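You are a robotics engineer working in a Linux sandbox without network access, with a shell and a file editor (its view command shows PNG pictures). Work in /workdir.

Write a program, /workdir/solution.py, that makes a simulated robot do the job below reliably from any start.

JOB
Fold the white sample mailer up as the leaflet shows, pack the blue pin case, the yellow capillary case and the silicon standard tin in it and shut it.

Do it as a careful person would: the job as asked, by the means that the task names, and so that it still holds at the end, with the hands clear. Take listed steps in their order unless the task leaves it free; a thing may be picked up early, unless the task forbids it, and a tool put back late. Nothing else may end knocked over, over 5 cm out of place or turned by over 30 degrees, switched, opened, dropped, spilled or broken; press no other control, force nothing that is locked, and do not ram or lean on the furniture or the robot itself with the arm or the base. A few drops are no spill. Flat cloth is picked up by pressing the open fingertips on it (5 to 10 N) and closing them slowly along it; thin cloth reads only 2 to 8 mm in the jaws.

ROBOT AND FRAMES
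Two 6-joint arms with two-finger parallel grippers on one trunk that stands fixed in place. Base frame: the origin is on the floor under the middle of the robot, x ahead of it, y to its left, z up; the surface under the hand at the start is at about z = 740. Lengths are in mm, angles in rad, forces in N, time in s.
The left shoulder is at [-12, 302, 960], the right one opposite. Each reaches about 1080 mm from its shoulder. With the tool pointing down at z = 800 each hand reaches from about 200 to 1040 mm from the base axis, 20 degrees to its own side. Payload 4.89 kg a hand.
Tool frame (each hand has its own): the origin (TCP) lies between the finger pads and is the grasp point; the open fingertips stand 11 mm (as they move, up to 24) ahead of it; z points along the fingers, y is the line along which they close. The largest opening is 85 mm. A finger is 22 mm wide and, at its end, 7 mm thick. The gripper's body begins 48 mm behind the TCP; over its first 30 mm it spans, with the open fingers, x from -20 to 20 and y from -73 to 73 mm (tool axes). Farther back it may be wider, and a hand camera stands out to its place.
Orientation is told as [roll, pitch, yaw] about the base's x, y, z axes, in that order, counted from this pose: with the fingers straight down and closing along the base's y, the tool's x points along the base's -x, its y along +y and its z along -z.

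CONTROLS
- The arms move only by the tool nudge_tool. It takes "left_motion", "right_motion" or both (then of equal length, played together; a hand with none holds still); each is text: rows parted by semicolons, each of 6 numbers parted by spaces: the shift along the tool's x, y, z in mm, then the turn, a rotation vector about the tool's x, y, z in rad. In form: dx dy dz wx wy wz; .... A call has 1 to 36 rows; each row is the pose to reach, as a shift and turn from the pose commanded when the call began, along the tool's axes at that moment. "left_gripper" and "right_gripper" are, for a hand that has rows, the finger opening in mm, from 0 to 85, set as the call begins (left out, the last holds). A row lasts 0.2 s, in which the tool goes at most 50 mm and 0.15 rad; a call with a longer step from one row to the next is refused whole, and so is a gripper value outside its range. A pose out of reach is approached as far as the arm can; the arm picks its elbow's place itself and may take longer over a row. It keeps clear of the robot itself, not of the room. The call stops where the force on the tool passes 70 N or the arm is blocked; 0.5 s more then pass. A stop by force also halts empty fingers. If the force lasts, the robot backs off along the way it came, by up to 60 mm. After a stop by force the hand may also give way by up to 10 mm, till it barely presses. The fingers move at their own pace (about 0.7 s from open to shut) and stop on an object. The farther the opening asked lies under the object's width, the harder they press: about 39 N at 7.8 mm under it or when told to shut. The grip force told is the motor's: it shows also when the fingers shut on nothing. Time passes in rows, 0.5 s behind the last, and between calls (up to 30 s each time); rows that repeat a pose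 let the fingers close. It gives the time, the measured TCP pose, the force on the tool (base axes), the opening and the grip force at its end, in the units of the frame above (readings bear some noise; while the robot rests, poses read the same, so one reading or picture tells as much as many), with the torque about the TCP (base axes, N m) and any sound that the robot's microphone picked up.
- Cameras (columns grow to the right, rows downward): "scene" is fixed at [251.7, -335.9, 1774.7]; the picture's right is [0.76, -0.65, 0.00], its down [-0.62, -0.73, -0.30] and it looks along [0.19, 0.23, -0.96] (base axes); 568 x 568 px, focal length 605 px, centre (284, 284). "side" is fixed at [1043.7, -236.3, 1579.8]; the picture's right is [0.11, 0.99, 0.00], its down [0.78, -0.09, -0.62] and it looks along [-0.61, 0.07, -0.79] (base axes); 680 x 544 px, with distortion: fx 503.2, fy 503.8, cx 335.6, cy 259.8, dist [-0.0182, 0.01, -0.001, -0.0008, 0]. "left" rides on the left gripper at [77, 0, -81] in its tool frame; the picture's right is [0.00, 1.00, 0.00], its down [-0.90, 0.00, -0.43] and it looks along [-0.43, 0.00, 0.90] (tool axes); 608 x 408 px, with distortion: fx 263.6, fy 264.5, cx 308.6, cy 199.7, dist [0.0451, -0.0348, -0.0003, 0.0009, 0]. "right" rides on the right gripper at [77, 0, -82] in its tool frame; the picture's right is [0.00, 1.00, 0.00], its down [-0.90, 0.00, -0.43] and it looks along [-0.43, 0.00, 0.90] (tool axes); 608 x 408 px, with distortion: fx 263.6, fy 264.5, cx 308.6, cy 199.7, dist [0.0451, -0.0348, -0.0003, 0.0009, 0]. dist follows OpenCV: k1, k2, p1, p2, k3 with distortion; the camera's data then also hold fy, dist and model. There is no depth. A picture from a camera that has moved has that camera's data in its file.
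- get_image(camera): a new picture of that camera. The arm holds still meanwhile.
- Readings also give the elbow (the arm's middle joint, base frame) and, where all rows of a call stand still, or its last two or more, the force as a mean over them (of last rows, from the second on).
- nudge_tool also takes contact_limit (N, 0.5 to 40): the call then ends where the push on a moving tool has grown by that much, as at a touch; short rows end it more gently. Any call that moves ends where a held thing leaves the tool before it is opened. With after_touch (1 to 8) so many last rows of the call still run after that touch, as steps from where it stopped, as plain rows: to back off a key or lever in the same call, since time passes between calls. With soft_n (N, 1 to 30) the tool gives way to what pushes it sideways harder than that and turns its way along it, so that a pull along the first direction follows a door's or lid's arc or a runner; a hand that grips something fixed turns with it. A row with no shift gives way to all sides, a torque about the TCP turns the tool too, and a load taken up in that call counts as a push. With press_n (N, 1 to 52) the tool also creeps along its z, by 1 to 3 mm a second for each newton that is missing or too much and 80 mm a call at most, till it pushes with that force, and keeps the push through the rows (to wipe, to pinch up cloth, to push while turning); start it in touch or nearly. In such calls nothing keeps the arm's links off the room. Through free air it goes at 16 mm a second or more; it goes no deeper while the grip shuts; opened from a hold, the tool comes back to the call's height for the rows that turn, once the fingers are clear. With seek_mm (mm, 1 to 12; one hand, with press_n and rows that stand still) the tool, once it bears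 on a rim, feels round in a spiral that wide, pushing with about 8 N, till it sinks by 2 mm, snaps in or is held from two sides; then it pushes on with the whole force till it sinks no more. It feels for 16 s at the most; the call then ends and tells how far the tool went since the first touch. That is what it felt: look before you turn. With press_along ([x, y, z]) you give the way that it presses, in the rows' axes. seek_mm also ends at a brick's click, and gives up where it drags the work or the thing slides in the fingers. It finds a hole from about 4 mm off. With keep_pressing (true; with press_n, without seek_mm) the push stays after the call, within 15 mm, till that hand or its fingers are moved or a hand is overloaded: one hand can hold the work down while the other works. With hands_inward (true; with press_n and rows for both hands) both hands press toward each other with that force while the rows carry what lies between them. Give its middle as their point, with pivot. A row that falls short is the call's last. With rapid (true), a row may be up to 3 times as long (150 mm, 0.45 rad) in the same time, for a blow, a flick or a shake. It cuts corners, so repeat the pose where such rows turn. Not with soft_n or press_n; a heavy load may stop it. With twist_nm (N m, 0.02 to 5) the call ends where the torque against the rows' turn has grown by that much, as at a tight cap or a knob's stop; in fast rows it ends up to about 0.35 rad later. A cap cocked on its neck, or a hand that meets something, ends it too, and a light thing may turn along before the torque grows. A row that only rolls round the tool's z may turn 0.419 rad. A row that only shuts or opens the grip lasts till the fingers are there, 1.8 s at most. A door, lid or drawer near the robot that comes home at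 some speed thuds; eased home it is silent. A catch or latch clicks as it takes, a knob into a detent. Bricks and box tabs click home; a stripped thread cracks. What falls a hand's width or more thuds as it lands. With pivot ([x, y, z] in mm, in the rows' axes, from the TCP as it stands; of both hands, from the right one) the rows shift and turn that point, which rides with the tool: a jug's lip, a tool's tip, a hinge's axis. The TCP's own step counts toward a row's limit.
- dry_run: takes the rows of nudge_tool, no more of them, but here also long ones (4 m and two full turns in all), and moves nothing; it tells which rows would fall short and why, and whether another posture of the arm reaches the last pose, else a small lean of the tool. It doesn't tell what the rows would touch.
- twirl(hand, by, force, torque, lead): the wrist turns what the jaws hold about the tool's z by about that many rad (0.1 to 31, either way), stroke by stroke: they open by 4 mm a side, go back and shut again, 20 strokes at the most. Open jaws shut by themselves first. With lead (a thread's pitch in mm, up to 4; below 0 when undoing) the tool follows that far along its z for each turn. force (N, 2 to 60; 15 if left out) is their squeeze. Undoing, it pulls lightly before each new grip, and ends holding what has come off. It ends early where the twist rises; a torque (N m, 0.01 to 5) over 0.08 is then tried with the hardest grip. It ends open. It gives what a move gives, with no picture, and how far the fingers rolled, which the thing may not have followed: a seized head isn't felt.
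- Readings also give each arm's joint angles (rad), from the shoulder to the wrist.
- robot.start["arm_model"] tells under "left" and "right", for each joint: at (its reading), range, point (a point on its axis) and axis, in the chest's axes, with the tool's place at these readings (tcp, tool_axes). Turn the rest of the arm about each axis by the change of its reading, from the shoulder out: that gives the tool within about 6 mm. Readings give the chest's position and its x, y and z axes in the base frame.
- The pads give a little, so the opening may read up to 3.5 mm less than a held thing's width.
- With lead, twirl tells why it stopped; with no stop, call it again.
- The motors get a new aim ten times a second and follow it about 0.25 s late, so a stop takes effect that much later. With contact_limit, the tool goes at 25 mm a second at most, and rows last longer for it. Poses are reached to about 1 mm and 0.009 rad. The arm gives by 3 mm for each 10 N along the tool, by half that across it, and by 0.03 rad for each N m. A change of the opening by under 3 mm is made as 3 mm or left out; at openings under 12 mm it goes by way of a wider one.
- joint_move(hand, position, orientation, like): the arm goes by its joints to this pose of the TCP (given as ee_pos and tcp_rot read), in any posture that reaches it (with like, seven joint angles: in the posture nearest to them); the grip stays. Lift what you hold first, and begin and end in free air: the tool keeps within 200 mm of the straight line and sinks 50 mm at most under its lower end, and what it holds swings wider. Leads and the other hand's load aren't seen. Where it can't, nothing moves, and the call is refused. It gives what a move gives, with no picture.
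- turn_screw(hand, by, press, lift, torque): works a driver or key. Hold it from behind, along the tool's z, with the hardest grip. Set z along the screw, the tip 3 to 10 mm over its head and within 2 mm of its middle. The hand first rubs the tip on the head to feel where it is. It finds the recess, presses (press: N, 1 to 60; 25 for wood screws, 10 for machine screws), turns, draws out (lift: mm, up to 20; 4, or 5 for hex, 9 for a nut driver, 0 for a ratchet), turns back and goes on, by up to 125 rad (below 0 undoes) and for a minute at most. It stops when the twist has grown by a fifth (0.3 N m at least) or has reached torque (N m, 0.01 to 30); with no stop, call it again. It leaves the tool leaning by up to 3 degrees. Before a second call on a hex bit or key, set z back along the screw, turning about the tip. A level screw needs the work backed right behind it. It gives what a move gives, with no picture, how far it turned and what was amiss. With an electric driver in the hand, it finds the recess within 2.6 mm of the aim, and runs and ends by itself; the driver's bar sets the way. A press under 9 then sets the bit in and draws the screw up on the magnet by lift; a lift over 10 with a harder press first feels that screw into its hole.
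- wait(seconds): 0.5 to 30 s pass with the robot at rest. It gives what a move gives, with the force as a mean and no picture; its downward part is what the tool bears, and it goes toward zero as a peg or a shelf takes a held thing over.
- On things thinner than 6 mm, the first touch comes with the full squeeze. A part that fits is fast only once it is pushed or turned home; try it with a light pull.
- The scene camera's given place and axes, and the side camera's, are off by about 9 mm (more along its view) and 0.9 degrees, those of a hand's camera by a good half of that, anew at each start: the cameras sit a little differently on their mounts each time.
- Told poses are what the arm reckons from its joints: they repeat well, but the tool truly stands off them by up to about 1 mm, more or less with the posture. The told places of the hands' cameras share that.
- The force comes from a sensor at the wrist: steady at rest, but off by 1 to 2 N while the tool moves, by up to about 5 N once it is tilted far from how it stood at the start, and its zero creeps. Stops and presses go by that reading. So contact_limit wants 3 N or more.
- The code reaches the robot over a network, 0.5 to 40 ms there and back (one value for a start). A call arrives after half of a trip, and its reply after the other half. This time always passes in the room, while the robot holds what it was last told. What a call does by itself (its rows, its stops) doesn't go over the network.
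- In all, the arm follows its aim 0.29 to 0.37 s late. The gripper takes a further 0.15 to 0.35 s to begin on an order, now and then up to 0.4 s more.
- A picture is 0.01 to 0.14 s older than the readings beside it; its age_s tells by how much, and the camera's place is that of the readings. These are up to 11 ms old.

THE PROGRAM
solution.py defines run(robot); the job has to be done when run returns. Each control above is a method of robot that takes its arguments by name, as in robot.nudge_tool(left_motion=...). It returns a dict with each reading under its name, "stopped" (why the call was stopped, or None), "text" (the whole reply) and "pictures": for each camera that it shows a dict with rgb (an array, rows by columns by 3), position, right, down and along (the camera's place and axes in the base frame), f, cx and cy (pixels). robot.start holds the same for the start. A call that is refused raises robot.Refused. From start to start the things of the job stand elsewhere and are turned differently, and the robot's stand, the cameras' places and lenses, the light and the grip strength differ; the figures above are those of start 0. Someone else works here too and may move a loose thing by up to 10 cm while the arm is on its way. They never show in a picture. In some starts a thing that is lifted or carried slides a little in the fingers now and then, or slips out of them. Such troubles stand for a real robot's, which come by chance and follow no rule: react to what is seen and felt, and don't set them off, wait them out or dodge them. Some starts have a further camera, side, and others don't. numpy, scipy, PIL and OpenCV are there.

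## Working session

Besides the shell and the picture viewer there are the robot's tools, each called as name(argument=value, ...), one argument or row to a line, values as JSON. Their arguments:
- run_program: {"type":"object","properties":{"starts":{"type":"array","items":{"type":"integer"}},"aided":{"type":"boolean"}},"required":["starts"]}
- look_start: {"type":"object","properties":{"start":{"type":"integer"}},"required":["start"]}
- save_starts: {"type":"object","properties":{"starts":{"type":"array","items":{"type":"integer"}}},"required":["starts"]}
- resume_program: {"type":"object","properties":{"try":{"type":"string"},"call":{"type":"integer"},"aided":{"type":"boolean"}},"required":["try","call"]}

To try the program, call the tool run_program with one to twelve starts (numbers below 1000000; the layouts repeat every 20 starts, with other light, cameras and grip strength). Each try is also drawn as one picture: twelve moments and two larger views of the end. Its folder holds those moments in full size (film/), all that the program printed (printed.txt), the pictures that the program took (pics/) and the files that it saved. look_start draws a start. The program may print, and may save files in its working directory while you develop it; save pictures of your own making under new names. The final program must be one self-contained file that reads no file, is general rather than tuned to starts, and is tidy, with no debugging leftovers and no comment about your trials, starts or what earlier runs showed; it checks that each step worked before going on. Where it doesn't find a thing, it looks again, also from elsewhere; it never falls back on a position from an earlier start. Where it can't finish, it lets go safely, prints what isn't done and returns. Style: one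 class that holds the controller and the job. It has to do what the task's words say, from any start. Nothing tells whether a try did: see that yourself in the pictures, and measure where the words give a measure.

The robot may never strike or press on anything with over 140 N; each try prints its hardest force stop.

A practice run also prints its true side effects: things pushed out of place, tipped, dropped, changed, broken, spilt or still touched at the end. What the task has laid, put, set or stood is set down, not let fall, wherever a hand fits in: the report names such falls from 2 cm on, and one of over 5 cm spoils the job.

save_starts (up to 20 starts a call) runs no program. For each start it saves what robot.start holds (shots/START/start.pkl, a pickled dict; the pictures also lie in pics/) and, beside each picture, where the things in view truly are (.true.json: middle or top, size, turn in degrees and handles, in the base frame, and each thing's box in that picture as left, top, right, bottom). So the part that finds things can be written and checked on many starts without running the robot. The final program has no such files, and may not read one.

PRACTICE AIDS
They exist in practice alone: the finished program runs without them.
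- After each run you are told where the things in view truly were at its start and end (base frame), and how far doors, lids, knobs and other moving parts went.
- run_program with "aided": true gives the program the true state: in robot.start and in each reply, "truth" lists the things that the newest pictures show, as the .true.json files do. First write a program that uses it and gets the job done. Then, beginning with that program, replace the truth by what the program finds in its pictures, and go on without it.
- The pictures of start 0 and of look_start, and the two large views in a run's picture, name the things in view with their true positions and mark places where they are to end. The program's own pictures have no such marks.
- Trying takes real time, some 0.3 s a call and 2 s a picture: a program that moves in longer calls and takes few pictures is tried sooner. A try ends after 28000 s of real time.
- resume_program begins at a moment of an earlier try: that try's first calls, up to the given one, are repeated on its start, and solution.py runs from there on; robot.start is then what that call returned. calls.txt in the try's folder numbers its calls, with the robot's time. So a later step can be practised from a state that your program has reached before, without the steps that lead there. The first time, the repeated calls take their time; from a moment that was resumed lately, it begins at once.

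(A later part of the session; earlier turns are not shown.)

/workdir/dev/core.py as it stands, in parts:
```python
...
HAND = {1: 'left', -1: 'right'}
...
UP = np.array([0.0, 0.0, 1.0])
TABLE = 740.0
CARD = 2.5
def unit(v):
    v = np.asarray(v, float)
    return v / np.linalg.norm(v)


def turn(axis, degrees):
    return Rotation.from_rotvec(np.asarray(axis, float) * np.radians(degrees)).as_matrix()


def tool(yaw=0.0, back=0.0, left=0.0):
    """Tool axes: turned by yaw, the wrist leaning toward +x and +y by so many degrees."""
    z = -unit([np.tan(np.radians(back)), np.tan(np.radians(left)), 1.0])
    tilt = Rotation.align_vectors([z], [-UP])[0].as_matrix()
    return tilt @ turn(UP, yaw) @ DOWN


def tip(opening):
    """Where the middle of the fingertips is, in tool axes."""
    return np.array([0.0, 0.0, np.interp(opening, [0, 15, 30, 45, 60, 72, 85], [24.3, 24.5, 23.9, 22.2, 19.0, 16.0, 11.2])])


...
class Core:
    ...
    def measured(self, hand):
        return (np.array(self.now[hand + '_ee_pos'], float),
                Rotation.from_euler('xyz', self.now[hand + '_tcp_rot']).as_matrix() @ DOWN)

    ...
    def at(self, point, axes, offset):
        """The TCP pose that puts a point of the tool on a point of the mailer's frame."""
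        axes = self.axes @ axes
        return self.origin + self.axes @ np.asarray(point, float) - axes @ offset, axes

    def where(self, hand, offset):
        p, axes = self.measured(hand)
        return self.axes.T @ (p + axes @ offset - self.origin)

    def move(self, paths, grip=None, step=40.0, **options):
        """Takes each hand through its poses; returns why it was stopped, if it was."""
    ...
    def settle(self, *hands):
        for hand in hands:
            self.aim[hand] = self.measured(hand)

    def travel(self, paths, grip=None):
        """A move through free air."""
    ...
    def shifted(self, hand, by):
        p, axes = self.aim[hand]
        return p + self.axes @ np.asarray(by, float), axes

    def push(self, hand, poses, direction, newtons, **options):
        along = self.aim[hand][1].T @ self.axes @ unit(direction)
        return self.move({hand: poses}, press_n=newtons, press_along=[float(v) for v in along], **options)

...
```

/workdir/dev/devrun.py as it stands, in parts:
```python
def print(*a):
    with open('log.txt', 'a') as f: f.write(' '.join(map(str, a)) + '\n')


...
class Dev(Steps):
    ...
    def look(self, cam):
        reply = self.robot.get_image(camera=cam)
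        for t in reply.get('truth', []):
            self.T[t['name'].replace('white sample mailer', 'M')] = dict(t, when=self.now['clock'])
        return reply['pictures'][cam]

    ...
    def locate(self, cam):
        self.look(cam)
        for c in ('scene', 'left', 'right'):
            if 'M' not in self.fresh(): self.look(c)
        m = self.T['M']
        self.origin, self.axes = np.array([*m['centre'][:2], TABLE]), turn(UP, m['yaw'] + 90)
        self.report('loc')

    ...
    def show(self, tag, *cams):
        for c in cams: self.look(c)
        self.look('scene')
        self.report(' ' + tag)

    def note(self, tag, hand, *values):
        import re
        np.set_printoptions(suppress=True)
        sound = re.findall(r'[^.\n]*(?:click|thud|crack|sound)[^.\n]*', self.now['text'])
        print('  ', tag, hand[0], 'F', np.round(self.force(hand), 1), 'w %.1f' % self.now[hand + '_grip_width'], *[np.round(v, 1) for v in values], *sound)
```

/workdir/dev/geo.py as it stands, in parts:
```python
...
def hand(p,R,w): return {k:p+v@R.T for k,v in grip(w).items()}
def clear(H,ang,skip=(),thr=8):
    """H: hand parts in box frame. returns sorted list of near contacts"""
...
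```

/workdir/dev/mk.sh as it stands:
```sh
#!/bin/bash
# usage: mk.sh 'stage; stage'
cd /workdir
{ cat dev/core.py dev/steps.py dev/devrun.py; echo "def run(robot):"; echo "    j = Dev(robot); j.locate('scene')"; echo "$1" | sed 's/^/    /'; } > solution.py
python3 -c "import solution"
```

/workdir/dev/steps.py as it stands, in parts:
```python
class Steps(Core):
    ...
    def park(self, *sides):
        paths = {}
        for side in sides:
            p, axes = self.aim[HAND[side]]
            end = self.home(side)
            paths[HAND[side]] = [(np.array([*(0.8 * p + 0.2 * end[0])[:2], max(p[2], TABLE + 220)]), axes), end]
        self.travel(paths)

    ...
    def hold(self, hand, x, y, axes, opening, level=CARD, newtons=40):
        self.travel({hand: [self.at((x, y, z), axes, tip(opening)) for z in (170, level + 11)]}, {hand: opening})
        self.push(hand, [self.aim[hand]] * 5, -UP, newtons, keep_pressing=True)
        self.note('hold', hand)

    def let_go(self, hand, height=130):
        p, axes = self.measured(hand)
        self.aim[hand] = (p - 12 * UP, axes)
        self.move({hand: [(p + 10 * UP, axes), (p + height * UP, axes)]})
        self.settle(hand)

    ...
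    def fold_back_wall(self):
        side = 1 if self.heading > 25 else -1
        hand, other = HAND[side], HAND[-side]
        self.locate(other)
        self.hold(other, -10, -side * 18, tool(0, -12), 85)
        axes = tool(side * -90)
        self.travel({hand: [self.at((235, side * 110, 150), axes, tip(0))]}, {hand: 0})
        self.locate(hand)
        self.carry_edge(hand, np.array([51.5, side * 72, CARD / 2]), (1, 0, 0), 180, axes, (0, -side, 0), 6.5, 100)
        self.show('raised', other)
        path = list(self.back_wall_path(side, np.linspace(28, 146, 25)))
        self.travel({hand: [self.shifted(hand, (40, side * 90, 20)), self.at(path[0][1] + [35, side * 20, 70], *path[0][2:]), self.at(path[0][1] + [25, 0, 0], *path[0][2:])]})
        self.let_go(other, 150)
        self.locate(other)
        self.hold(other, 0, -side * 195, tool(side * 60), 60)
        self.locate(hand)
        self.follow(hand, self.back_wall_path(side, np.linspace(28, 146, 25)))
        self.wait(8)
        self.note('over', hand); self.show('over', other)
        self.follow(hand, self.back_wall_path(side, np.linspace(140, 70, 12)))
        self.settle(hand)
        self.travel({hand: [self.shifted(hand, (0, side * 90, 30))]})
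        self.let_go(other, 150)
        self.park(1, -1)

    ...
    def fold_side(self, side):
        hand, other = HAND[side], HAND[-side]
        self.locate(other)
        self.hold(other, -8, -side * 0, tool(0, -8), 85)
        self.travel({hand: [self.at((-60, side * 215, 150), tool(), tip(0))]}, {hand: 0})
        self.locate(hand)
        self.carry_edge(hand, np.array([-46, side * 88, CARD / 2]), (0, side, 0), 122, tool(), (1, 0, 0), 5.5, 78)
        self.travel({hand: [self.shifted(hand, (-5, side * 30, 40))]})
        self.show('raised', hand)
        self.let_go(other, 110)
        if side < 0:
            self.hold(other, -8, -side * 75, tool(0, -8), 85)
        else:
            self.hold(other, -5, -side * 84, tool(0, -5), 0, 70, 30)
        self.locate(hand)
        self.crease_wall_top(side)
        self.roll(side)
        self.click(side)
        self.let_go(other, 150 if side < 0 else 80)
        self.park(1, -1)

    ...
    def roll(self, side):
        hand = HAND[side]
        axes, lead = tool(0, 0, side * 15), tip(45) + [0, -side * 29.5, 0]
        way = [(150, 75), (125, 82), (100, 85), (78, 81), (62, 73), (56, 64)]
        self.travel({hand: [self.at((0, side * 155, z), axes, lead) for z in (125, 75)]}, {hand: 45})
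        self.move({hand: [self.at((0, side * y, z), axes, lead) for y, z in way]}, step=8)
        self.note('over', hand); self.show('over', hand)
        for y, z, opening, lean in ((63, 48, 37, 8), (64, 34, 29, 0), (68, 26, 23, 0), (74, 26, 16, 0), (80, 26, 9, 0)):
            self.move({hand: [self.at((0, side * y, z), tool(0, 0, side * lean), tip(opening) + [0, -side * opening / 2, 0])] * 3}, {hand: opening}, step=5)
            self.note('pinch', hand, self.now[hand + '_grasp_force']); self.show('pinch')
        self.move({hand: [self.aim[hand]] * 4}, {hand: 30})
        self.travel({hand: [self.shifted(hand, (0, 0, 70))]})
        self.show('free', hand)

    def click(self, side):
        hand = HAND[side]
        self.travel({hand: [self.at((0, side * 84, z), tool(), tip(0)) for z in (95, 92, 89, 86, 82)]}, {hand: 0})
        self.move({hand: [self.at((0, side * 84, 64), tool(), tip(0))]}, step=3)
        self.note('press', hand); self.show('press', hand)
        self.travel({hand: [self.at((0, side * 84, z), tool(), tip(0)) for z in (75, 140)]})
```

```bash
cd /workdir; cat runs/$(ls runs|tail -1)/log.txt; tail -1 runs/$(ls runs|tail -1)/calls.txt
```

```text
loc t=287 [473.0, 17.0, 741.0] -86.0  lBacEar=87 lFroEar=81 lLidWin=3 rFroEar=89 rInnw=85 rOutw=90 rwTop=95
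loc t=287 [473.0, 17.0, 741.0] -86.0  lBacEar=87 lFroEar=81 lLidWin=3 rFroEar=89 rInnw=85 rOutw=90 rwTop=95
   hold r F [-5.6 -3.9 36. ] w 86.0
loc t=294 [473.0, 17.0, 741.0] -86.0  Bacw=88 Frow=88 lBacEar=87 lFroEar=81 lLidWin=3 rInnw=85 rOutw=90 rwTop=95
     > stopped in row 5 (left hand): the force on the tool changed by as much as was asked; the commanded pose now lies on the row's line, as far along as the tool got
   touch l F [-0.2 -0.5  0.5] w 0.0 [-51.9 210.1  -0.1]
   edge l F [-3.2  2.   3.1] w 0.0 [-44.9 210.2  -0.3]
   arc l F [-4.8  0.8 -0.4] w 0.0 [-43.  207.8  23.7]
 arc t=304 [474.0, 17.0, 741.0] -87.0  Bacw=88 Frow=88 lBacEar=87 lFroEar=81 lInnw=2 lOutw=9 lwTop=3 rInnw=85 rOutw=90 rwTop=95
   arc l F [-4.9  1.2 -0.4] w 0.0 [-43.3 115.1 119.5]
 arc t=310 [474.0, 17.0, 741.0] -87.0  Bacw=88 Frow=88 lBacEar=87 lFroEar=87 lInnw=7 lLidWin=3 lOutw=68 lwTop=8 rInnw=85 rOutw=90 rwTop=95
   arc l F [-4.1 -1.2  0. ] w 0.0 [-41.6 178.5  81.8]
 arc t=312 [475.0, 17.0, 741.0] -87.0  Bacw=88 Frow=88 lBacEar=87 lFroEar=87 lInnw=2 lOutw=38 lwTop=2 rInnw=85 rOutw=90 rwTop=95
 raised t=315 [475.0, 17.0, 741.0] -87.0  Bacw=88 Frow=88 lBacEar=87 lFroEar=87 lOutw=30 rInnw=85 rOutw=90 rwTop=95
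   hold r F [-3.8 -1.8 27.1] w 0.0
loc t=320 [474.0, 17.0, 741.0] -87.0  Bacw=88 Frow=88 rBacEar=90 rInnw=85 rOutw=90 rwTop=94
   top l F [-0.3 -0.6 12.4] w 0.0
 top t=329 [474.0, 17.0, 741.0] -87.0  lBacEar=90 lFroEar=90 lInnw=17 lLidWin=3 lOutw=90 lwTop=100 rFroEar=90 rInnw=85 rOutw=90 rwTop=94
 free t=333 [474.0, 17.0, 741.0] -87.0  Frow=88 lInnw=6 lLidWin=3 lwTop=51 rBacEar=90 rFroEar=90 rInnw=85 rOutw=90 rwTop=94
   over l F [-0.2  0.5  2.5] w 44.9
 over t=338 [474.0, 17.0, 741.0] -87.0  lBacEar=90 lFroEar=90 lInnw=11 lLidWin=3 lOutw=90 lwTop=99 rFroEar=90 rInnw=85 rOutw=90 rwTop=94
   pinch l F [ 0.8 -1.2  3.1] w 37.3 1.4
 pinch t=340 [475.0, 17.0, 741.0] -87.0  lBacEar=90 lFroEar=90 lInnw=37 lOutw=90 lwTop=100 rBacEar=90 rFroEar=90 rInnw=85 rOutw=90 rwTop=94
   pinch l F [ 0.7 -0.6  1.1] w 29.7 0.9
 pinch t=342 [475.0, 17.0, 741.0] -87.0  lBacEar=90 lFroEar=90 lInnw=54 lOutw=90 lwTop=99 rBacEar=90 rFroEar=90 rInnw=85 rOutw=90 rwTop=94
   pinch l F [-0.8 -4.4  5.6] w 24.4 2.0
 pinch t=343 [475.0, 17.0, 741.0] -87.0  lBacEar=90 lFroEar=90 lInnw=61 lOutw=90 lwTop=99 rBacEar=90 rFroEar=90 rInnw=85 rOutw=90 rwTop=94
   pinch l F [-1.3 -7.3  4.3] w 22.1 21.8
 pinch t=344 [475.0, 17.0, 741.0] -87.0  lBacEar=89 lFroEar=89 lInnw=68 lOutw=89 lwTop=95 rBacEar=90 rFroEar=90 rInnw=85 rOutw=90 rwTop=94
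   pinch l F [ -0.7 -11.2   6.2] w 19.6 23.3
 pinch t=345 [475.0, 18.0, 741.0] -87.0  lBacEar=89 lFroEar=89 lInnw=78 lOutw=89 lwTop=88 rBacEar=90 rFroEar=90 rInnw=85 rOutw=90 rwTop=94
 free t=349 [475.0, 18.0, 741.0] -87.0  lBacEar=87 lFroEar=89 lInnw=40 lwTop=58 rBacEar=90 rFroEar=90 rInnw=85 rOutw=90 rwTop=94
   press l F [-0.8 -0.9  0.7] w 0.0
 press t=352 [475.0, 18.0, 741.0] -87.0  lBacEar=87 lFroEar=89 lInnw=54 lOutw=23 rBacEar=90 rFroEar=90 rInnw=85 rOutw=90 rwTop=94
 end t=356 [474.0, 17.0, 741.0] -87.0  lFroEar=89 lInnw=40 lOutw=38 lwTop=57 rFroEar=89 rOutw=90 rwTop=94
281 356.4 s get_image
```

```bash
cd /workdir; grep -n "" runs/030_start12/calls.txt | sed -n '255,266p' | cut -d: -f2 | tr '\n' ';'; cat > /tmp/x.txt <<'E'
side=1; hand='left'
def go(y,z,opening,lean=0,n=1):
    j.move({hand: [j.at((0, side * y, z), tool(0,0,side*lean), tip(opening) + [0, -side * opening / 2, 0])] * n}, {hand: opening}, step=2)
    j.note('pinch', hand, j.now[hand + '_grasp_force'], j.where(hand,tip(opening) + [0, -side * opening / 2, 0])); j.show('pinch',hand)
go(58,34,34,0,3)
go(58,21,34)
go(66,23,34)
go(74,26,34)
go(81,28,34)
go(82,23,34)
go(82,19,34)
j.move({hand:[j.shifted(hand,(0,-side*8,0))]},step=2)
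j.travel({hand: [j.shifted(hand, (0, 0, 70))]})
j.show('free', hand)
j.click(side)
j.let_go('right',80); j.park(1,-1); j.show('end','left','right')
E
dev/mk.sh "$(cat /tmp/x.txt)"
```

```text
255 338.4 s nudge_tool;256 338.4 s get_image;257 338.4 s get_image;258 340.0 s nudge_tool;259 340.0 s get_image;260 341.6 s nudge_tool;261 341.6 s get_image;262 343.0 s nudge_tool;263 343.0 s get_image;264 344.2 s nudge_tool;265 344.2 s get_image;266 345.4 s nudge_tool;
```

resume_program(
  try="030_start12",
  call=259,
  aided=true,
)

```text
start 12: the program ran to its end; ended at 363 s after 36 calls; force stops 0; side effects: none; picture: runs/031_start12/film.png
truly, at the start (base frame, mm): white sample mailer middle [466.0, 17.0, 741.0], turned -90.0 degrees; blue pin case middle [616.0, -293.0, 756.0], turned -92.0 degrees; white sample mailer inside top [470.0, 17.0, 743.0], turned -90.0 degrees; yellow capillary case middle [536.0, -290.0, 756.0], turned -92.0 degrees; silicon standard tin middle [590.0, 328.0, 756.0], turned 141.0 degrees; dispatch board middle [571.0, -291.0, 744.0], turned -92.0 degrees; lint-free cloth middle [716.0, -548.0, 851.0], its own corners [[811.0, -612.0, 851.0], [781.0, -458.0, 852.0], [626.0, -486.0, 853.0], [657.0, -640.0, 851.0]], 100% lying open; white sample mailer left lid wing middle [634.0, 120.0, 741.0], turned to 0.0 degrees (shut 90.0, open 0.0); white sample mailer left back ear middle [549.0, 125.0, 741.0], turned to 0.0 degrees (shut 90.0, open 0.0); standards board middle [597.0, 336.0, 744.0], turned 141.0 degrees; white sample mailer right inner wall middle [468.0, -179.0, 741.0], turned to -0.0 degrees (shut 90.0, open 0.0); white sample mailer left inner wall middle [464.0, 213.0, 741.0], turned to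 -0.0 degrees (shut 90.0, open 0.0); white sample mailer left wall top middle [465.0, 177.0, 741.0], turned to -0.0 degrees (shut 90.0, open 0.0); white sample mailer left outer wall middle [465.0, 139.0, 741.0], turned to -0.0 degrees (shut 90.0, open 0.0); white sample mailer right wall top middle [468.0, -143.0, 741.0], turned to -0.0 degrees (shut 90.0, open 0.0); white sample mailer lid middle [636.0, 18.0, 741.0], turned to -0.0 degrees (shut 90.0, open 0.0)
truly, at the end (base frame, mm): white sample mailer middle [474.0, 18.0, 742.0], turned -87.0 degrees; blue pin case middle [616.0, -293.0, 756.0], turned -92.0 degrees; white sample mailer inside top [478.0, 18.0, 743.0], turned -87.0 degrees; yellow capillary case middle [536.0, -290.0, 756.0], turned -92.0 degrees; silicon standard tin middle [590.0, 328.0, 756.0], turned 141.0 degrees; white sample mailer left lid wing middle [524.0, 123.0, 859.0], turned to -0.0 degrees (shut 90.0, open 0.0); white sample mailer right lid wing middle [535.0, -81.0, 859.0], turned to 1.4 degrees (shut 90.0, open 0.0); white sample mailer tuck flap middle [533.0, 21.0, 939.0], turned to 1.0 degrees (shut 90.0, open 0.0); white sample mailer left inner wall middle [468.0, 122.0, 812.0], turned to 48.8 degrees (shut 90.0, open 0.0); white sample mailer left wall top middle [466.0, 152.0, 794.0], turned to 57.9 degrees (shut 90.0, open 0.0); white sample mailer right wall top middle [479.0, -67.0, 809.0], turned to 95.0 degrees (shut 90.0, open 0.0); white sample mailer lid middle [530.0, 21.0, 859.0], turned to -1.3 degrees (shut 90.0, open 0.0); white sample mailer left outer wall middle [468.0, 130.0, 766.0], turned to 45.6 degrees (shut 90.0, open 0.0); white sample mailer right front ear middle [450.0, -69.0, 775.0], turned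 to 89.4 degrees (shut 90.0, open 0.0); white sample mailer right outer wall middle [479.0, -71.0, 776.0], turned to 89.6 degrees (shut 90.0, open 0.0); white sample mailer left front ear middle [440.0, 100.0, 775.0], turned to 92.7 degrees (shut 90.0, open 0.0)
truly, parts that move: white sample mailer left lid wing turns from 90 (shut) to 0 (open) degrees: 0 at the start, 0 to 2.7 on the way, -0 at the end; white sample mailer left back ear turns from 90 (shut) to 0 (open) degrees: 0 at the start, 0 to 101.1 on the way, 87.3 at the end; white sample mailer right inner wall turns from 90 (shut) to 0 (open) degrees: -0 at the start, -0 to 85.1 on the way, 84.8 at the end; white sample mailer left inner wall turns from 90 (shut) to 0 (open) degrees: -0 at the start, -0 to 87.3 on the way, 48.8 at the end; white sample mailer left wall top turns from 90 (shut) to 0 (open) degrees: -0 at the start, -0 to 100.4 on the way, 57.9 at the end; white sample mailer left outer wall turns from 90 (shut) to 0 (open) degrees: -0 at the start, -0 to 90.4 on the way, 45.6 at the end; white sample mailer right wall top turns from 90 (shut) to 0 (open) degrees: -0 at the start, -0 to 95.2 on the way, 95 at the end; white sample mailer lid turns from 90 (shut) to 0 (open) degrees: -0 at the start, -1.3 to 0.7 on the way, -1.3 at the end
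```

```bash
cd /workdir; cat runs/$(ls runs|tail -1)/log.txt | sed 's/r[A-Za-z]*=[0-9]* *//g'; tail -1 runs/$(ls runs|tail -1)/calls.txt
```

```text
loc t=340 [475.0, 17.0, 741.0] -87.0  lBacEalFlInnw=37 lOutw=90 lwTop=100 
   pinch l F [ 0.8 -1.8  0.3] w 34.7 0.8 [-0.3 58.7 33.1]
 pinch t=343 [475.0, 17.0, 741.0] -87.0  lBacEalFlInnw=48 lOutw=90 lwTop=99 
   pinch l F [ 0.3 -1.3  1.4] w 34.5 0.6 [-0.5 58.4 20. ]
 pinch t=345 [475.0, 17.0, 741.0] -87.0  Bacw=88 lBacEalFlInnw=56 lOutw=90 lwTop=99 
   pinch l F [-1.5 -4.8 -1.1] w 35.2 2.0 [-0.3 65.8 21.9]
 pinch t=346 [475.0, 17.0, 741.0] -87.0  lBacEalFlInnw=64 lOutw=89 lwTop=98 
   pinch l F [ -1.1 -12.4  -1. ] w 36.3 6.1 [-0.3 70.9 24.5]
 pinch t=348 [475.0, 20.0, 742.0] -87.0 1 lBacEalFlInnw=65 lOutw=89 lwTop=97 
   pinch l F [ -0.9 -13.5   0.9] w 36.8 6.8 [ 0.  78.1 27.9]
 pinch t=350 [475.0, 23.0, 744.0] -87.0 2 lBacEalFlInnw=86 lOutw=89 lwTop=82 
   pinch l F [ -0.9 -13.    3.5] w 36.8 7.2 [ 0.1 79.2 23.5]
 pinch t=351 [475.0, 24.0, 742.0] -87.0  lBacEalFlInnw=87 lOutw=89 lwTop=82 
   pinch l F [ -2.3 -11.6  10.2] w 36.8 6.9 [-0.1 79.1 22.9]
 pinch t=352 [475.0, 24.0, 741.0] -87.0  lBacEalFlInnw=87 lOutw=89 lwTop=82 
 free t=355 [475.0, 23.0, 748.0] -86.0 4 lBacEalInnw=50 lOutw=61 lwTop=60 
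   press l F [-4.9  3.3 20.2] w 0.0
 press t=358 [475.0, 22.0, 741.0] -86.0  lBacEalFlInnw=60 lwTop=61 
 end t=363 [474.0, 18.0, 742.0] -87.0  lFlInnw=49 lOutw=46 lwTop=58 
295 363.0 s get_image
```

```bash
cd /workdir; python3 - <<'E'
s=open('dev/steps.py').read()
s=s.replace("            self.hold(other, -5, -side * 84, tool(0, -5), 0, 70, 30)\n","            self.hold_wall(other, -side)\n")
s=s.replace("    def let_go(self, hand, height=130):\n        p, axes = self.measured(hand)\n        self.aim[hand] = (p - 12 * UP, axes)\n        self.move({hand: [(p + 10 * UP, axes), (p + height * UP, axes)]})",
'''    def hold_wall(self, hand, side):
        axes = tool(0, -5)
        self.travel({hand: [self.at((-5, side * 84.5, z), axes, tip(30)) for z in (140, 80, 40, 12)]}, {hand: 36})
        self.move({hand: [self.aim[hand]] * 4}, {hand: 6})
        self.push(hand, [self.aim[hand]] * 5, -UP, 25, keep_pressing=True)
        self.note('hold', hand, self.now[hand + '_grasp_force'])

    def let_go(self, hand, height=130):
        p, axes = self.measured(hand)
        if self.now[hand + '_grip_width'] < 20:
            self.move({hand: [self.aim[hand]] * 4}, {hand: 36})
            print('opened', self.measured(hand)[0] - p)
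            self.settle(hand)
        else:
            self.aim[hand] = (p - 12 * UP, axes)
        self.move({hand: [(p + 10 * UP, axes), (p + height * UP, axes)]})''')
i=s.index("        for y, z, opening, lean in ((63, 48, 37, 8), (64, 34"); k=s.index("    def click(self")
s=s[:i]+'''        pad = lambda y, z, opening=34, lean=0: self.at((0, side * y, z), tool(0, 0, side * lean), tip(opening) + [0, -side * opening / 2, 0])
        self.move({hand: [pad(62, 48, 37, 8)] * 3}, {hand: 37}, step=5)
        self.move({hand: [pad(58, 34), pad(57, 16)]}, {hand: 34}, step=5)
        for y, z in ((66, 17), (74, 19), (81, 21), (87, 21), (87, 12)):
            self.move({hand: [pad(y, z)]}, step=2)
            self.note('push', hand); self.show('push', hand)
        self.move({hand: [pad(80, 12), pad(72, 14)]}, step=2)
        self.travel({hand: [pad(70, 95)]})
        self.show('free', hand)

'''+s[k:]
s=s.replace("self.let_go(other, 150 if side < 0 else 80)","self.let_go(other, 150)")
open('dev/steps.py','w').write(s)
E
sed -n '236,246p' runs/030_start12/calls.txt | tr '\n' ';'; dev/mk.sh "side=1; hand,other='left','right'
j.let_go(other,110); j.hold_wall(other,-side); j.locate(hand); j.crease_wall_top(side); j.roll(side); j.click(side); j.let_go(other,150); j.park(1,-1); j.show('end','left','right')"
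```

```text
236 312.5 s get_image;237 314.1 s nudge_tool;238 315.1 s nudge_tool;239 315.1 s get_image;240 315.1 s get_image;241 316.6 s nudge_tool;242 318.3 s nudge_tool;243 319.9 s nudge_tool;244 319.9 s get_image;245 321.9 s nudge_tool;246 325.6 s nudge_tool;
```

resume_program(
  try="030_start12",
  call=240,
  aided=true,
)

```text
start 12: the program ran to its end; ended at 366 s after 51 calls; force stops 0; side effects: none; picture: runs/032_start12/film.png
truly, at the start (base frame, mm): white sample mailer middle [466.0, 17.0, 741.0], turned -90.0 degrees; blue pin case middle [616.0, -293.0, 756.0], turned -92.0 degrees; white sample mailer inside top [470.0, 17.0, 743.0], turned -90.0 degrees; yellow capillary case middle [536.0, -290.0, 756.0], turned -92.0 degrees; silicon standard tin middle [590.0, 328.0, 756.0], turned 141.0 degrees; dispatch board middle [571.0, -291.0, 744.0], turned -92.0 degrees; lint-free cloth middle [716.0, -548.0, 851.0], its own corners [[811.0, -612.0, 851.0], [781.0, -458.0, 852.0], [626.0, -486.0, 853.0], [657.0, -640.0, 851.0]], 100% lying open; white sample mailer left lid wing middle [634.0, 120.0, 741.0], turned to 0.0 degrees (shut 90.0, open 0.0); white sample mailer left back ear middle [549.0, 125.0, 741.0], turned to 0.0 degrees (shut 90.0, open 0.0); standards board middle [597.0, 336.0, 744.0], turned 141.0 degrees; white sample mailer right inner wall middle [468.0, -179.0, 741.0], turned to -0.0 degrees (shut 90.0, open 0.0); white sample mailer left inner wall middle [464.0, 213.0, 741.0], turned to -0.0 degrees (shut 90.0, open 0.0); white sample mailer left wall top middle [465.0, 177.0, 741.0], turned to -0.0 degrees (shut 90.0, open 0.0); white sample mailer left outer wall middle [465.0, 139.0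, 741.0], turned to -0.0 degrees (shut 90.0, open 0.0); white sample mailer right wall top middle [468.0, -143.0, 741.0], turned to -0.0 degrees (shut 90.0, open 0.0); white sample mailer lid middle [636.0, 18.0, 741.0], turned to -0.0 degrees (shut 90.0, open 0.0)
truly, at the end (base frame, mm): white sample mailer middle [473.0, 22.0, 742.0], turned -87.0 degrees; blue pin case middle [616.0, -293.0, 756.0], turned -92.0 degrees; white sample mailer inside top [477.0, 22.0, 743.0], turned -87.0 degrees; yellow capillary case middle [536.0, -290.0, 756.0], turned -92.0 degrees; silicon standard tin middle [590.0, 328.0, 756.0], turned 141.0 degrees; white sample mailer left lid wing middle [522.0, 127.0, 859.0], turned to 0.2 degrees (shut 90.0, open 0.0); white sample mailer right lid wing middle [532.0, -77.0, 859.0], turned to 1.4 degrees (shut 90.0, open 0.0); white sample mailer tuck flap middle [529.0, 25.0, 940.0], turned to 1.0 degrees (shut 90.0, open 0.0); white sample mailer left wall top middle [469.0, 107.0, 809.0], turned to 94.8 degrees (shut 90.0, open 0.0); white sample mailer right wall top middle [477.0, -63.0, 809.0], turned to 93.8 degrees (shut 90.0, open 0.0); white sample mailer lid middle [527.0, 25.0, 859.0], turned to -0.9 degrees (shut 90.0, open 0.0); white sample mailer left outer wall middle [469.0, 111.0, 776.0], turned to 89.6 degrees (shut 90.0, open 0.0); white sample mailer left inner wall middle [469.0, 104.0, 776.0], turned to 84.6 degrees (shut 90.0, open 0.0); white sample mailer right outer wall middle [478.0, -66.0, 776.0], turned to 89.6 degrees (shut 90.0, open 0.0); white sample mailer right inner wall middle [477.0, -59.0, 776.0], turned to 85.6 degrees (shut 90.0, open 0.0); white sample mailer right back ear middle [507.0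, -61.0, 774.0], turned to 89.4 degrees (shut 90.0, open 0.0)
truly, parts that move: white sample mailer left lid wing turns from 90 (shut) to 0 (open) degrees: 0 at the start, 0 to 3.4 on the way, 0.2 at the end; white sample mailer left back ear turns from 90 (shut) to 0 (open) degrees: 0 at the start, 0 to 90.1 on the way, 89.4 at the end; white sample mailer right inner wall turns from 90 (shut) to 0 (open) degrees: -0 at the start, -0 to 86 on the way, 85.6 at the end; white sample mailer left inner wall turns from 90 (shut) to 0 (open) degrees: -0 at the start, -0 to 110 on the way, 84.6 at the end; white sample mailer left wall top turns from 90 (shut) to 0 (open) degrees: -0 at the start, -0 to 100.6 on the way, 94.8 at the end; white sample mailer left outer wall turns from 90 (shut) to 0 (open) degrees: -0 at the start, -0 to 90.4 on the way, 89.6 at the end; white sample mailer right wall top turns from 90 (shut) to 0 (open) degrees: -0 at the start, -0 to 94.9 on the way, 93.8 at the end; white sample mailer lid turns from 90 (shut) to 0 (open) degrees: -0 at the start, -1 to 0.7 on the way, -0.9 at the end
```

```bash
cd /workdir; cat runs/$(ls runs|tail -1)/log.txt | sed -E 's/ r[A-Z][A-Za-z]*=[0-9]*//g'; tail -1 runs/$(ls runs|tail -1)/calls.txt
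```

```text
loc t=315 [475.0, 17.0, 741.0] -87.0  Bacw=88 Frow=88 lBacEar=87 lFroEar=87 lOutw=30 rwTop=95
   hold r F [-4.9 -2.9 23.7] w 9.2 20.1
loc t=322 [473.0, 18.0, 741.0] -87.0  Bacw=88 Frow=88 lFroEar=87 rwTop=94
   top l F [-2.2  0.6 14.1] w 0.0
 top t=332 [473.0, 18.0, 741.0] -87.0  lBacEar=90 lFroEar=90 lInnw=18 lLidWin=3 lOutw=90 lwTop=101 rwTop=94
 free t=336 [473.0, 18.0, 741.0] -87.0  Bacw=88 Frow=88 lInnw=6 lLidWin=3 lwTop=51 rwTop=94
   over l F [1.2 0.2 1.8] w 44.9
 over t=341 [473.0, 18.0, 741.0] -87.0  lBacEar=90 lFroEar=90 lInnw=11 lLidWin=3 lOutw=90 lwTop=98 rwTop=94
   push l F [-1.3 -6.5 -1.4] w 35.2
 push t=346 [474.0, 18.0, 742.0] -87.0  Bacw=89 Frow=89 lBacEar=89 lFroEar=89 lInnw=64 lOutw=89 lwTop=98 rwTop=94
   push l F [-1.4 -7.8 -1.8] w 35.6
 push t=348 [474.0, 20.0, 742.0] -87.0  Frow=89 lBacEar=89 lFroEar=89 lInnw=81 lOutw=89 lwTop=85 rwTop=95
   push l F [ 0.1 -8.7 -2.5] w 35.6
 push t=349 [474.0, 21.0, 742.0] -87.0  Frow=89 lBacEar=89 lFroEar=89 lInnw=102 lOutw=90 lwTop=72 rwTop=95
   push l F [ -0.9 -11.6  -4.3] w 36.1
 push t=351 [474.0, 21.0, 742.0] -87.0  Frow=89 lBacEar=90 lFroEar=90 lInnw=110 lOutw=90 lwTop=70 rwTop=95
     > heard: click
   push l F [-2.6 -9.1  8.9] w 35.6 heard: click
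 push t=352 [474.0, 21.0, 741.0] -87.0  Frow=89 lBacEar=89 lFroEar=89 lInnw=98 lOutw=90 lwTop=83 rwTop=95
 free t=356 [474.0, 21.0, 742.0] -87.0  lBacEar=89 lFroEar=89 lInnw=96 lOutw=90 lwTop=83 rwTop=95
   press l F [-4.6 -1.1 14.4] w 0.0
 press t=360 [474.0, 20.0, 741.0] -87.0  lBacEar=89 lFroEar=89 lInnw=84 lOutw=90 lwTop=95 rwTop=95
opened [ 0.2 -2.2 -4.4]
 end t=366 [473.0, 22.0, 742.0] -87.0  lBacEar=89 lFroEar=90 lInnw=85 lOutw=90 lwTop=95 rwTop=94
291 366.2 s get_image
```

```bash
cd /workdir; cat > /tmp/g1.py <<'E'
import sys; sys.path.insert(0,'/workdir/dev')
exec(open('/workdir/dev/core.py').read())
import geo
A=dict(front=89,back=89,beL=90,beR=90,feL=90,feR=90,outL=90,outR=90,topL=90,topR=90,inL=90,inR=90)
def ch(tag,pt,ax,w,off=None,ang={},skip=()):
    p=np.array(pt,float)-ax@(tip(w) if off is None else off)
    print(tag,[c for c in geo.clear(geo.hand(p,ax,w),{**A,**ang},skip,thr=10) if c[2] not in('table','base') and c[2][:2] not in ('be','fe')][:5])
for x in (-14,-18,-22): ch(f'blue {x}',(x,0,5),tool(0,-3),60)
for x in (-10,-14,-18):
  for z in (24,27,30): ch(f'yellow {x} {z}',(x,0,z),tool(90,0),35)
for l in (18,24): ch(f'tin {l}',(22,0,25),tool(0,-l),52)
for s in (1,-1):
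  for w,x,l in ((40,-22,30),(50,-18,30),(50,-18,36)):
    ax=tool(s*90,0,l); 
    for ang in ({},dict(wingL=90),dict(wingL=90,lid=45,tuck=100),dict(wingL=90,lid=70,tuck=100),dict(wingL=90,lid=90,tuck=90)):
        ch(f'hold yaw{s*90} w{w} l{l} {list(ang.values())}',(x,91,69.5),ax,w,ang=ang,skip=[('pad','topL'),('pad','outL'),('pad','inL')])
E
python3 /tmp/g1.py | sed 's/np.float64//g'
```

```text
blue -14 []
blue -18 []
blue -22 [((6.5), 'link', 'front')]
yellow -10 24 [((-1.2), 'link', 'front'), ((-1.1), 'link', 'lid')]
yellow -10 27 [((-1.2), 'link', 'front'), ((-1.1), 'link', 'lid')]
yellow -10 30 [((-1.1), 'link', 'front'), ((-1.1), 'link', 'lid')]
yellow -14 24 [((-1.2), 'link', 'front'), ((-0.0), 'link', 'lid')]
yellow -14 27 [((-1.2), 'link', 'front'), ((0.0), 'link', 'lid')]
yellow -14 30 [((-1.1), 'link', 'front'), ((0.1), 'link', 'lid')]
yellow -18 24 [((-1.1), 'link', 'front'), ((4.0), 'link', 'lid'), ((8.1), 'pad', 'front')]
yellow -18 27 [((-1.2), 'link', 'front'), ((4.0), 'link', 'lid'), ((8.2), 'pad', 'front')]
yellow -18 30 [((-1.2), 'link', 'front'), ((4.1), 'link', 'lid'), ((8.2), 'pad', 'front')]
tin 18 [((3.2), 'body', 'lid')]
tin 24 []
hold yaw90 w40 l30 [] [((3.6), 'pad', 'front'), ((8.4), 'link', 'outL'), ((8.4), 'link', 'topL')]
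hold yaw90 w40 l30 [90] [((3.6), 'pad', 'front'), ((8.4), 'link', 'outL'), ((8.4), 'link', 'topL')]
hold yaw90 w40 l30 [90, 45, 100] [((3.2), 'pad', 'wingL'), ((3.6), 'pad', 'front'), ((7.2), 'link', 'wingL'), ((8.4), 'link', 'outL'), ((8.4), 'link', 'topL')]
hold yaw90 w40 l30 [90, 70, 100] [((3.2), 'pad', 'wingL'), ((3.6), 'pad', 'front'), ((7.2), 'link', 'wingL'), ((7.9), 'link', 'lid'), ((8.2), 'pad', 'tuck')]
hold yaw90 w40 l30 [90, 90, 90] [((3.6), 'pad', 'front'), ((4.7), 'pad', 'lid'), ((4.8), 'pad', 'wingL'), ((8.4), 'link', 'outL'), ((8.4), 'link', 'topL')]
hold yaw90 w50 l30 [] [((2.8), 'pad', 'front'), ((6.0), 'link', 'wingL'), ((8.3), 'link', 'outL'), ((8.3), 'link', 'topL'), ((9.8), 'link', 'front')]
hold yaw90 w50 l30 [90] [((2.8), 'pad', 'front'), ((8.3), 'link', 'outL'), ((8.3), 'link', 'topL'), ((9.0), 'link', 'wingL'), ((9.8), 'link', 'front')]
hold yaw90 w50 l30 [90, 45, 100] [((2.8), 'pad', 'front'), ((3.1), 'pad', 'wingL'), ((7.1), 'link', 'wingL'), ((8.3), 'link', 'outL'), ((8.3), 'link', 'topL')]
hold yaw90 w50 l30 [90, 70, 100] [((2.8), 'pad', 'front'), ((3.1), 'pad', 'wingL'), ((7.0), 'pad', 'lid'), ((7.1), 'link', 'lid'), ((7.1), 'link', 'wingL')]
hold yaw90 w50 l30 [90, 90, 90] [((2.8), 'pad', 'front'), ((4.6), 'pad', 'lid'), ((5.0), 'pad', 'wingL'), ((8.3), 'link', 'outL'), ((8.3), 'link', 'topL')]
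hold yaw90 w50 l36 [] [((3.2), 'pad', 'front'), ((6.1), 'link', 'wingL'), ((8.6), 'link', 'outL'), ((8.6), 'link', 'topL')]
hold yaw90 w50 l36 [90] [((3.2), 'pad', 'front'), ((8.6), 'link', 'outL'), ((8.6), 'link', 'topL'), ((9.9), 'link', 'wingL')]
hold yaw90 w50 l36 [90, 45, 100] [((3.2), 'pad', 'front'), ((3.7), 'pad', 'wingL'), ((8.4), 'link', 'wingL'), ((8.6), 'link', 'outL'), ((8.6), 'link', 'topL')]
hold yaw90 w50 l36 [90, 70, 100] [((3.2), 'pad', 'front'), ((3.7), 'pad', 'wingL'), ((7.4), 'pad', 'lid'), ((8.4), 'link', 'lid'), ((8.4), 'link', 'wingL')]
hold yaw90 w50 l36 [90, 90, 90] [((3.2), 'pad', 'front'), ((5.7), 'pad', 'lid'), ((6.1), 'pad', 'wingL'), ((8.6), 'link', 'outL'), ((8.6), 'link', 'topL')]
hold yaw-90 w40 l30 [] [((3.6), 'pad', 'front'), ((8.4), 'link', 'outL'), ((8.4), 'link', 'topL')]
hold yaw-90 w40 l30 [90] [((3.6), 'pad', 'front'), ((8.4), 'link', 'outL'), ((8.4), 'link', 'topL')]
hold yaw-90 w40 l30 [90, 45, 100] [((3.2), 'pad', 'wingL'), ((3.6), 'pad', 'front'), ((7.2), 'link', 'wingL'), ((8.4), 'link', 'outL'), ((8.4), 'link', 'topL')]
hold yaw-90 w40 l30 [90, 70, 100] [((3.2), 'pad', 'wingL'), ((3.6), 'pad', 'front'), ((7.2), 'link', 'wingL'), ((7.9), 'link', 'lid'), ((8.2), 'pad', 'tuck')]
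hold yaw-90 w40 l30 [90, 90, 90] [((3.6), 'pad', 'front'), ((4.7), 'pad', 'lid'), ((4.8), 'pad', 'wingL'), ((8.4), 'link', 'outL'), ((8.4), 'link', 'topL')]
hold yaw-90 w50 l30 [] [((2.8), 'pad', 'front'), ((6.0), 'link', 'wingL'), ((8.3), 'link', 'outL'), ((8.3), 'link', 'topL'), ((9.8), 'link', 'front')]
hold yaw-90 w50 l30 [90] [((2.8), 'pad', 'front'), ((8.3), 'link', 'outL'), ((8.3), 'link', 'topL'), ((9.0), 'link', 'wingL'), ((9.8), 'link', 'front')]
hold yaw-90 w50 l30 [90, 45, 100] [((2.8), 'pad', 'front'), ((3.1), 'pad', 'wingL'), ((7.1), 'link', 'wingL'), ((8.3), 'link', 'outL'), ((8.3), 'link', 'topL')]
hold yaw-90 w50 l30 [90, 70, 100] [((2.8), 'pad', 'front'), ((3.1), 'pad', 'wingL'), ((7.0), 'pad', 'lid'), ((7.1), 'link', 'lid'), ((7.1), 'link', 'wingL')]
hold yaw-90 w50 l30 [90, 90, 90] [((2.8), 'pad', 'front'), ((4.6), 'pad', 'lid'), ((5.0), 'pad', 'wingL'), ((8.3), 'link', 'outL'), ((8.3), 'link', 'topL')]
hold yaw-90 w50 l36 [] [((3.2), 'pad', 'front'), ((6.1), 'link', 'wingL'), ((8.6), 'link', 'outL'), ((8.6), 'link', 'topL')]
hold yaw-90 w50 l36 [90] [((3.2), 'pad', 'front'), ((8.6), 'link', 'outL'), ((8.6), 'link', 'topL'), ((9.9), 'link', 'wingL')]
hold yaw-90 w50 l36 [90, 45, 100] [((3.2), 'pad', 'front'), ((3.7), 'pad', 'wingL'), ((8.4), 'link', 'wingL'), ((8.6), 'link', 'outL'), ((8.6), 'link', 'topL')]
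hold yaw-90 w50 l36 [90, 70, 100] [((3.2), 'pad', 'front'), ((3.7), 'pad', 'wingL'), ((7.4), 'pad', 'lid'), ((8.4), 'link', 'lid'), ((8.4), 'link', 'wingL')]
hold yaw-90 w50 l36 [90, 90, 90] [((3.2), 'pad', 'front'), ((5.7), 'pad', 'lid'), ((6.1), 'pad', 'wingL'), ((8.6), 'link', 'outL'), ((8.6), 'link', 'topL')]
```

```bash
cd /workdir; cat >> dev/steps.py <<'E'

    # ---- the lid

    @staticmethod
    def lid(angle):
        """The lid's hinge, the direction in which it runs and the direction in which it shuts."""
        c, s = np.cos(np.radians(angle)), np.sin(np.radians(angle))
        return np.array([52.7, 0, 69.25]), np.array([-s, 0, c]), np.array([-c, 0, -s])

    def open_lid(self, side):
        hand, axes = HAND[side], tool()
        path = []
        for angle in np.linspace(8, -54, 12):
            hinge, along, inward = self.lid(angle)
            path.append(self.at(hinge + 146 * along + [0, side * 42, 0] + inward * CARD / 2, axes, tip(0) + [-11, 0, 0]))
        self.travel({hand: [self.at((-20, side * 70, 215), axes, tip(0)), path[0]]}, {hand: 0})
        self.move({hand: path}, step=15)
        self.note('back', hand); self.show('back', hand)
        self.move({hand: path[-2:3:-1]}, step=15)
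        self.travel({hand: [self.shifted(hand, (-10, 0, 50))]})
        self.show('free', hand)

    # ---- packing

    def pack(self, name, side, width, x, y, level, yaw, lean, ahead, depth):
        hand = HAND[side]
        self.look(hand); self.look('scene')
        t = self.T[name]
        goal = tool(yaw, lean)
        want = self.heading + yaw
        turned = want if 'tin' in name else want + (t['yaw'] - want + 90) % 180 - 90
        axes = turn(UP, turned - yaw) @ goal
        centre = np.array([*t['centre'][:2], TABLE + 24 - depth])
        grasp = centre + ahead * unit(axes[:, 0] * [1, 1, 0]) - axes @ tip(width)
        self.travel({hand: [(grasp + 120 * UP, axes), (grasp + 30 * UP, axes)]}, {hand: width + 20})
        self.look(hand)
        self.move({hand: [(grasp, axes)]}, step=10)
        self.move({hand: [self.aim[hand]] * 4}, {hand: width - 5})
        self.note('grip', hand, self.now[hand + '_grasp_force'])
        self.travel({hand: [(grasp + 150 * UP, axes)]})
        spot = np.array([x, y, level + 16 - depth]) + ahead * unit(goal[:, 0] * [1, 1, 0])
        self.travel({hand: [self.at(spot + shift, goal, tip(width)) for shift in ([-25, 0, 150], [-15, 0, 90], [0, 0, 60], [0, 0, 10])]})
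        self.note('above', hand); self.show('above', hand)
        self.move({hand: [self.at(spot - 3 * UP, goal, tip(width))]}, step=3, contact_limit=3.5)
        self.note('down', hand, self.where(hand, tip(width)) - spot)
        self.move({hand: [self.aim[hand]] * 4}, {hand: width + 6})
        self.move({hand: [self.at(spot + shift, goal, tip(width)) for shift in ([0, 0, 8], [0, 0, 20], [0, 0, 60])]}, step=20)
        if 'tin' in name:
            axes = tool(0, lean)
            self.travel({hand: [self.at((x, y - 42, z), axes, tip(0)) for z in (65, 60, 55, 7)]}, {hand: 0})
            self.move({hand: [self.at((x, 45 - 21 - 12, 7), axes, tip(0))]}, step=8)
            self.travel({hand: [self.at((x, 4, z), axes, tip(0)) for z in (9, 65)]})
        self.travel({hand: [self.shifted(hand, (-25, 0, 80))]})
        self.show('placed', hand)
        self.park(side)
        self.look(hand); print(self.axes.T @ (np.array(self.T[name]['centre']) - self.origin), self.T[name])

    def pack_all(self):
        self.pack('silicon standard tin', 1, 42, 18, 10, CARD, 0, -10, 0, 11)
        self.locate('right')
        self.pack('blue pin case', -1, 50, 3, -11, CARD, 0, 0, 10, 12)
        self.locate('right')
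        self.pack('yellow capillary case', -1, 30, 0, 0, CARD + 16, -90, 0, 0, 7)
E
sed -n '283,291p' runs/032_start12/calls.txt | tr '\n' ';'; dev/mk.sh "j.open_lid(1); j.let_go('right',150); j.park(1,-1); j.locate('left'); j.pack_all(); j.locate('left')"
```

```text
283 359.5 s get_image;284 359.5 s get_image;285 360.9 s nudge_tool;286 362.8 s nudge_tool;287 364.4 s nudge_tool;288 366.2 s nudge_tool;289 366.2 s get_image;290 366.2 s get_image;291 366.2 s get_image;
```

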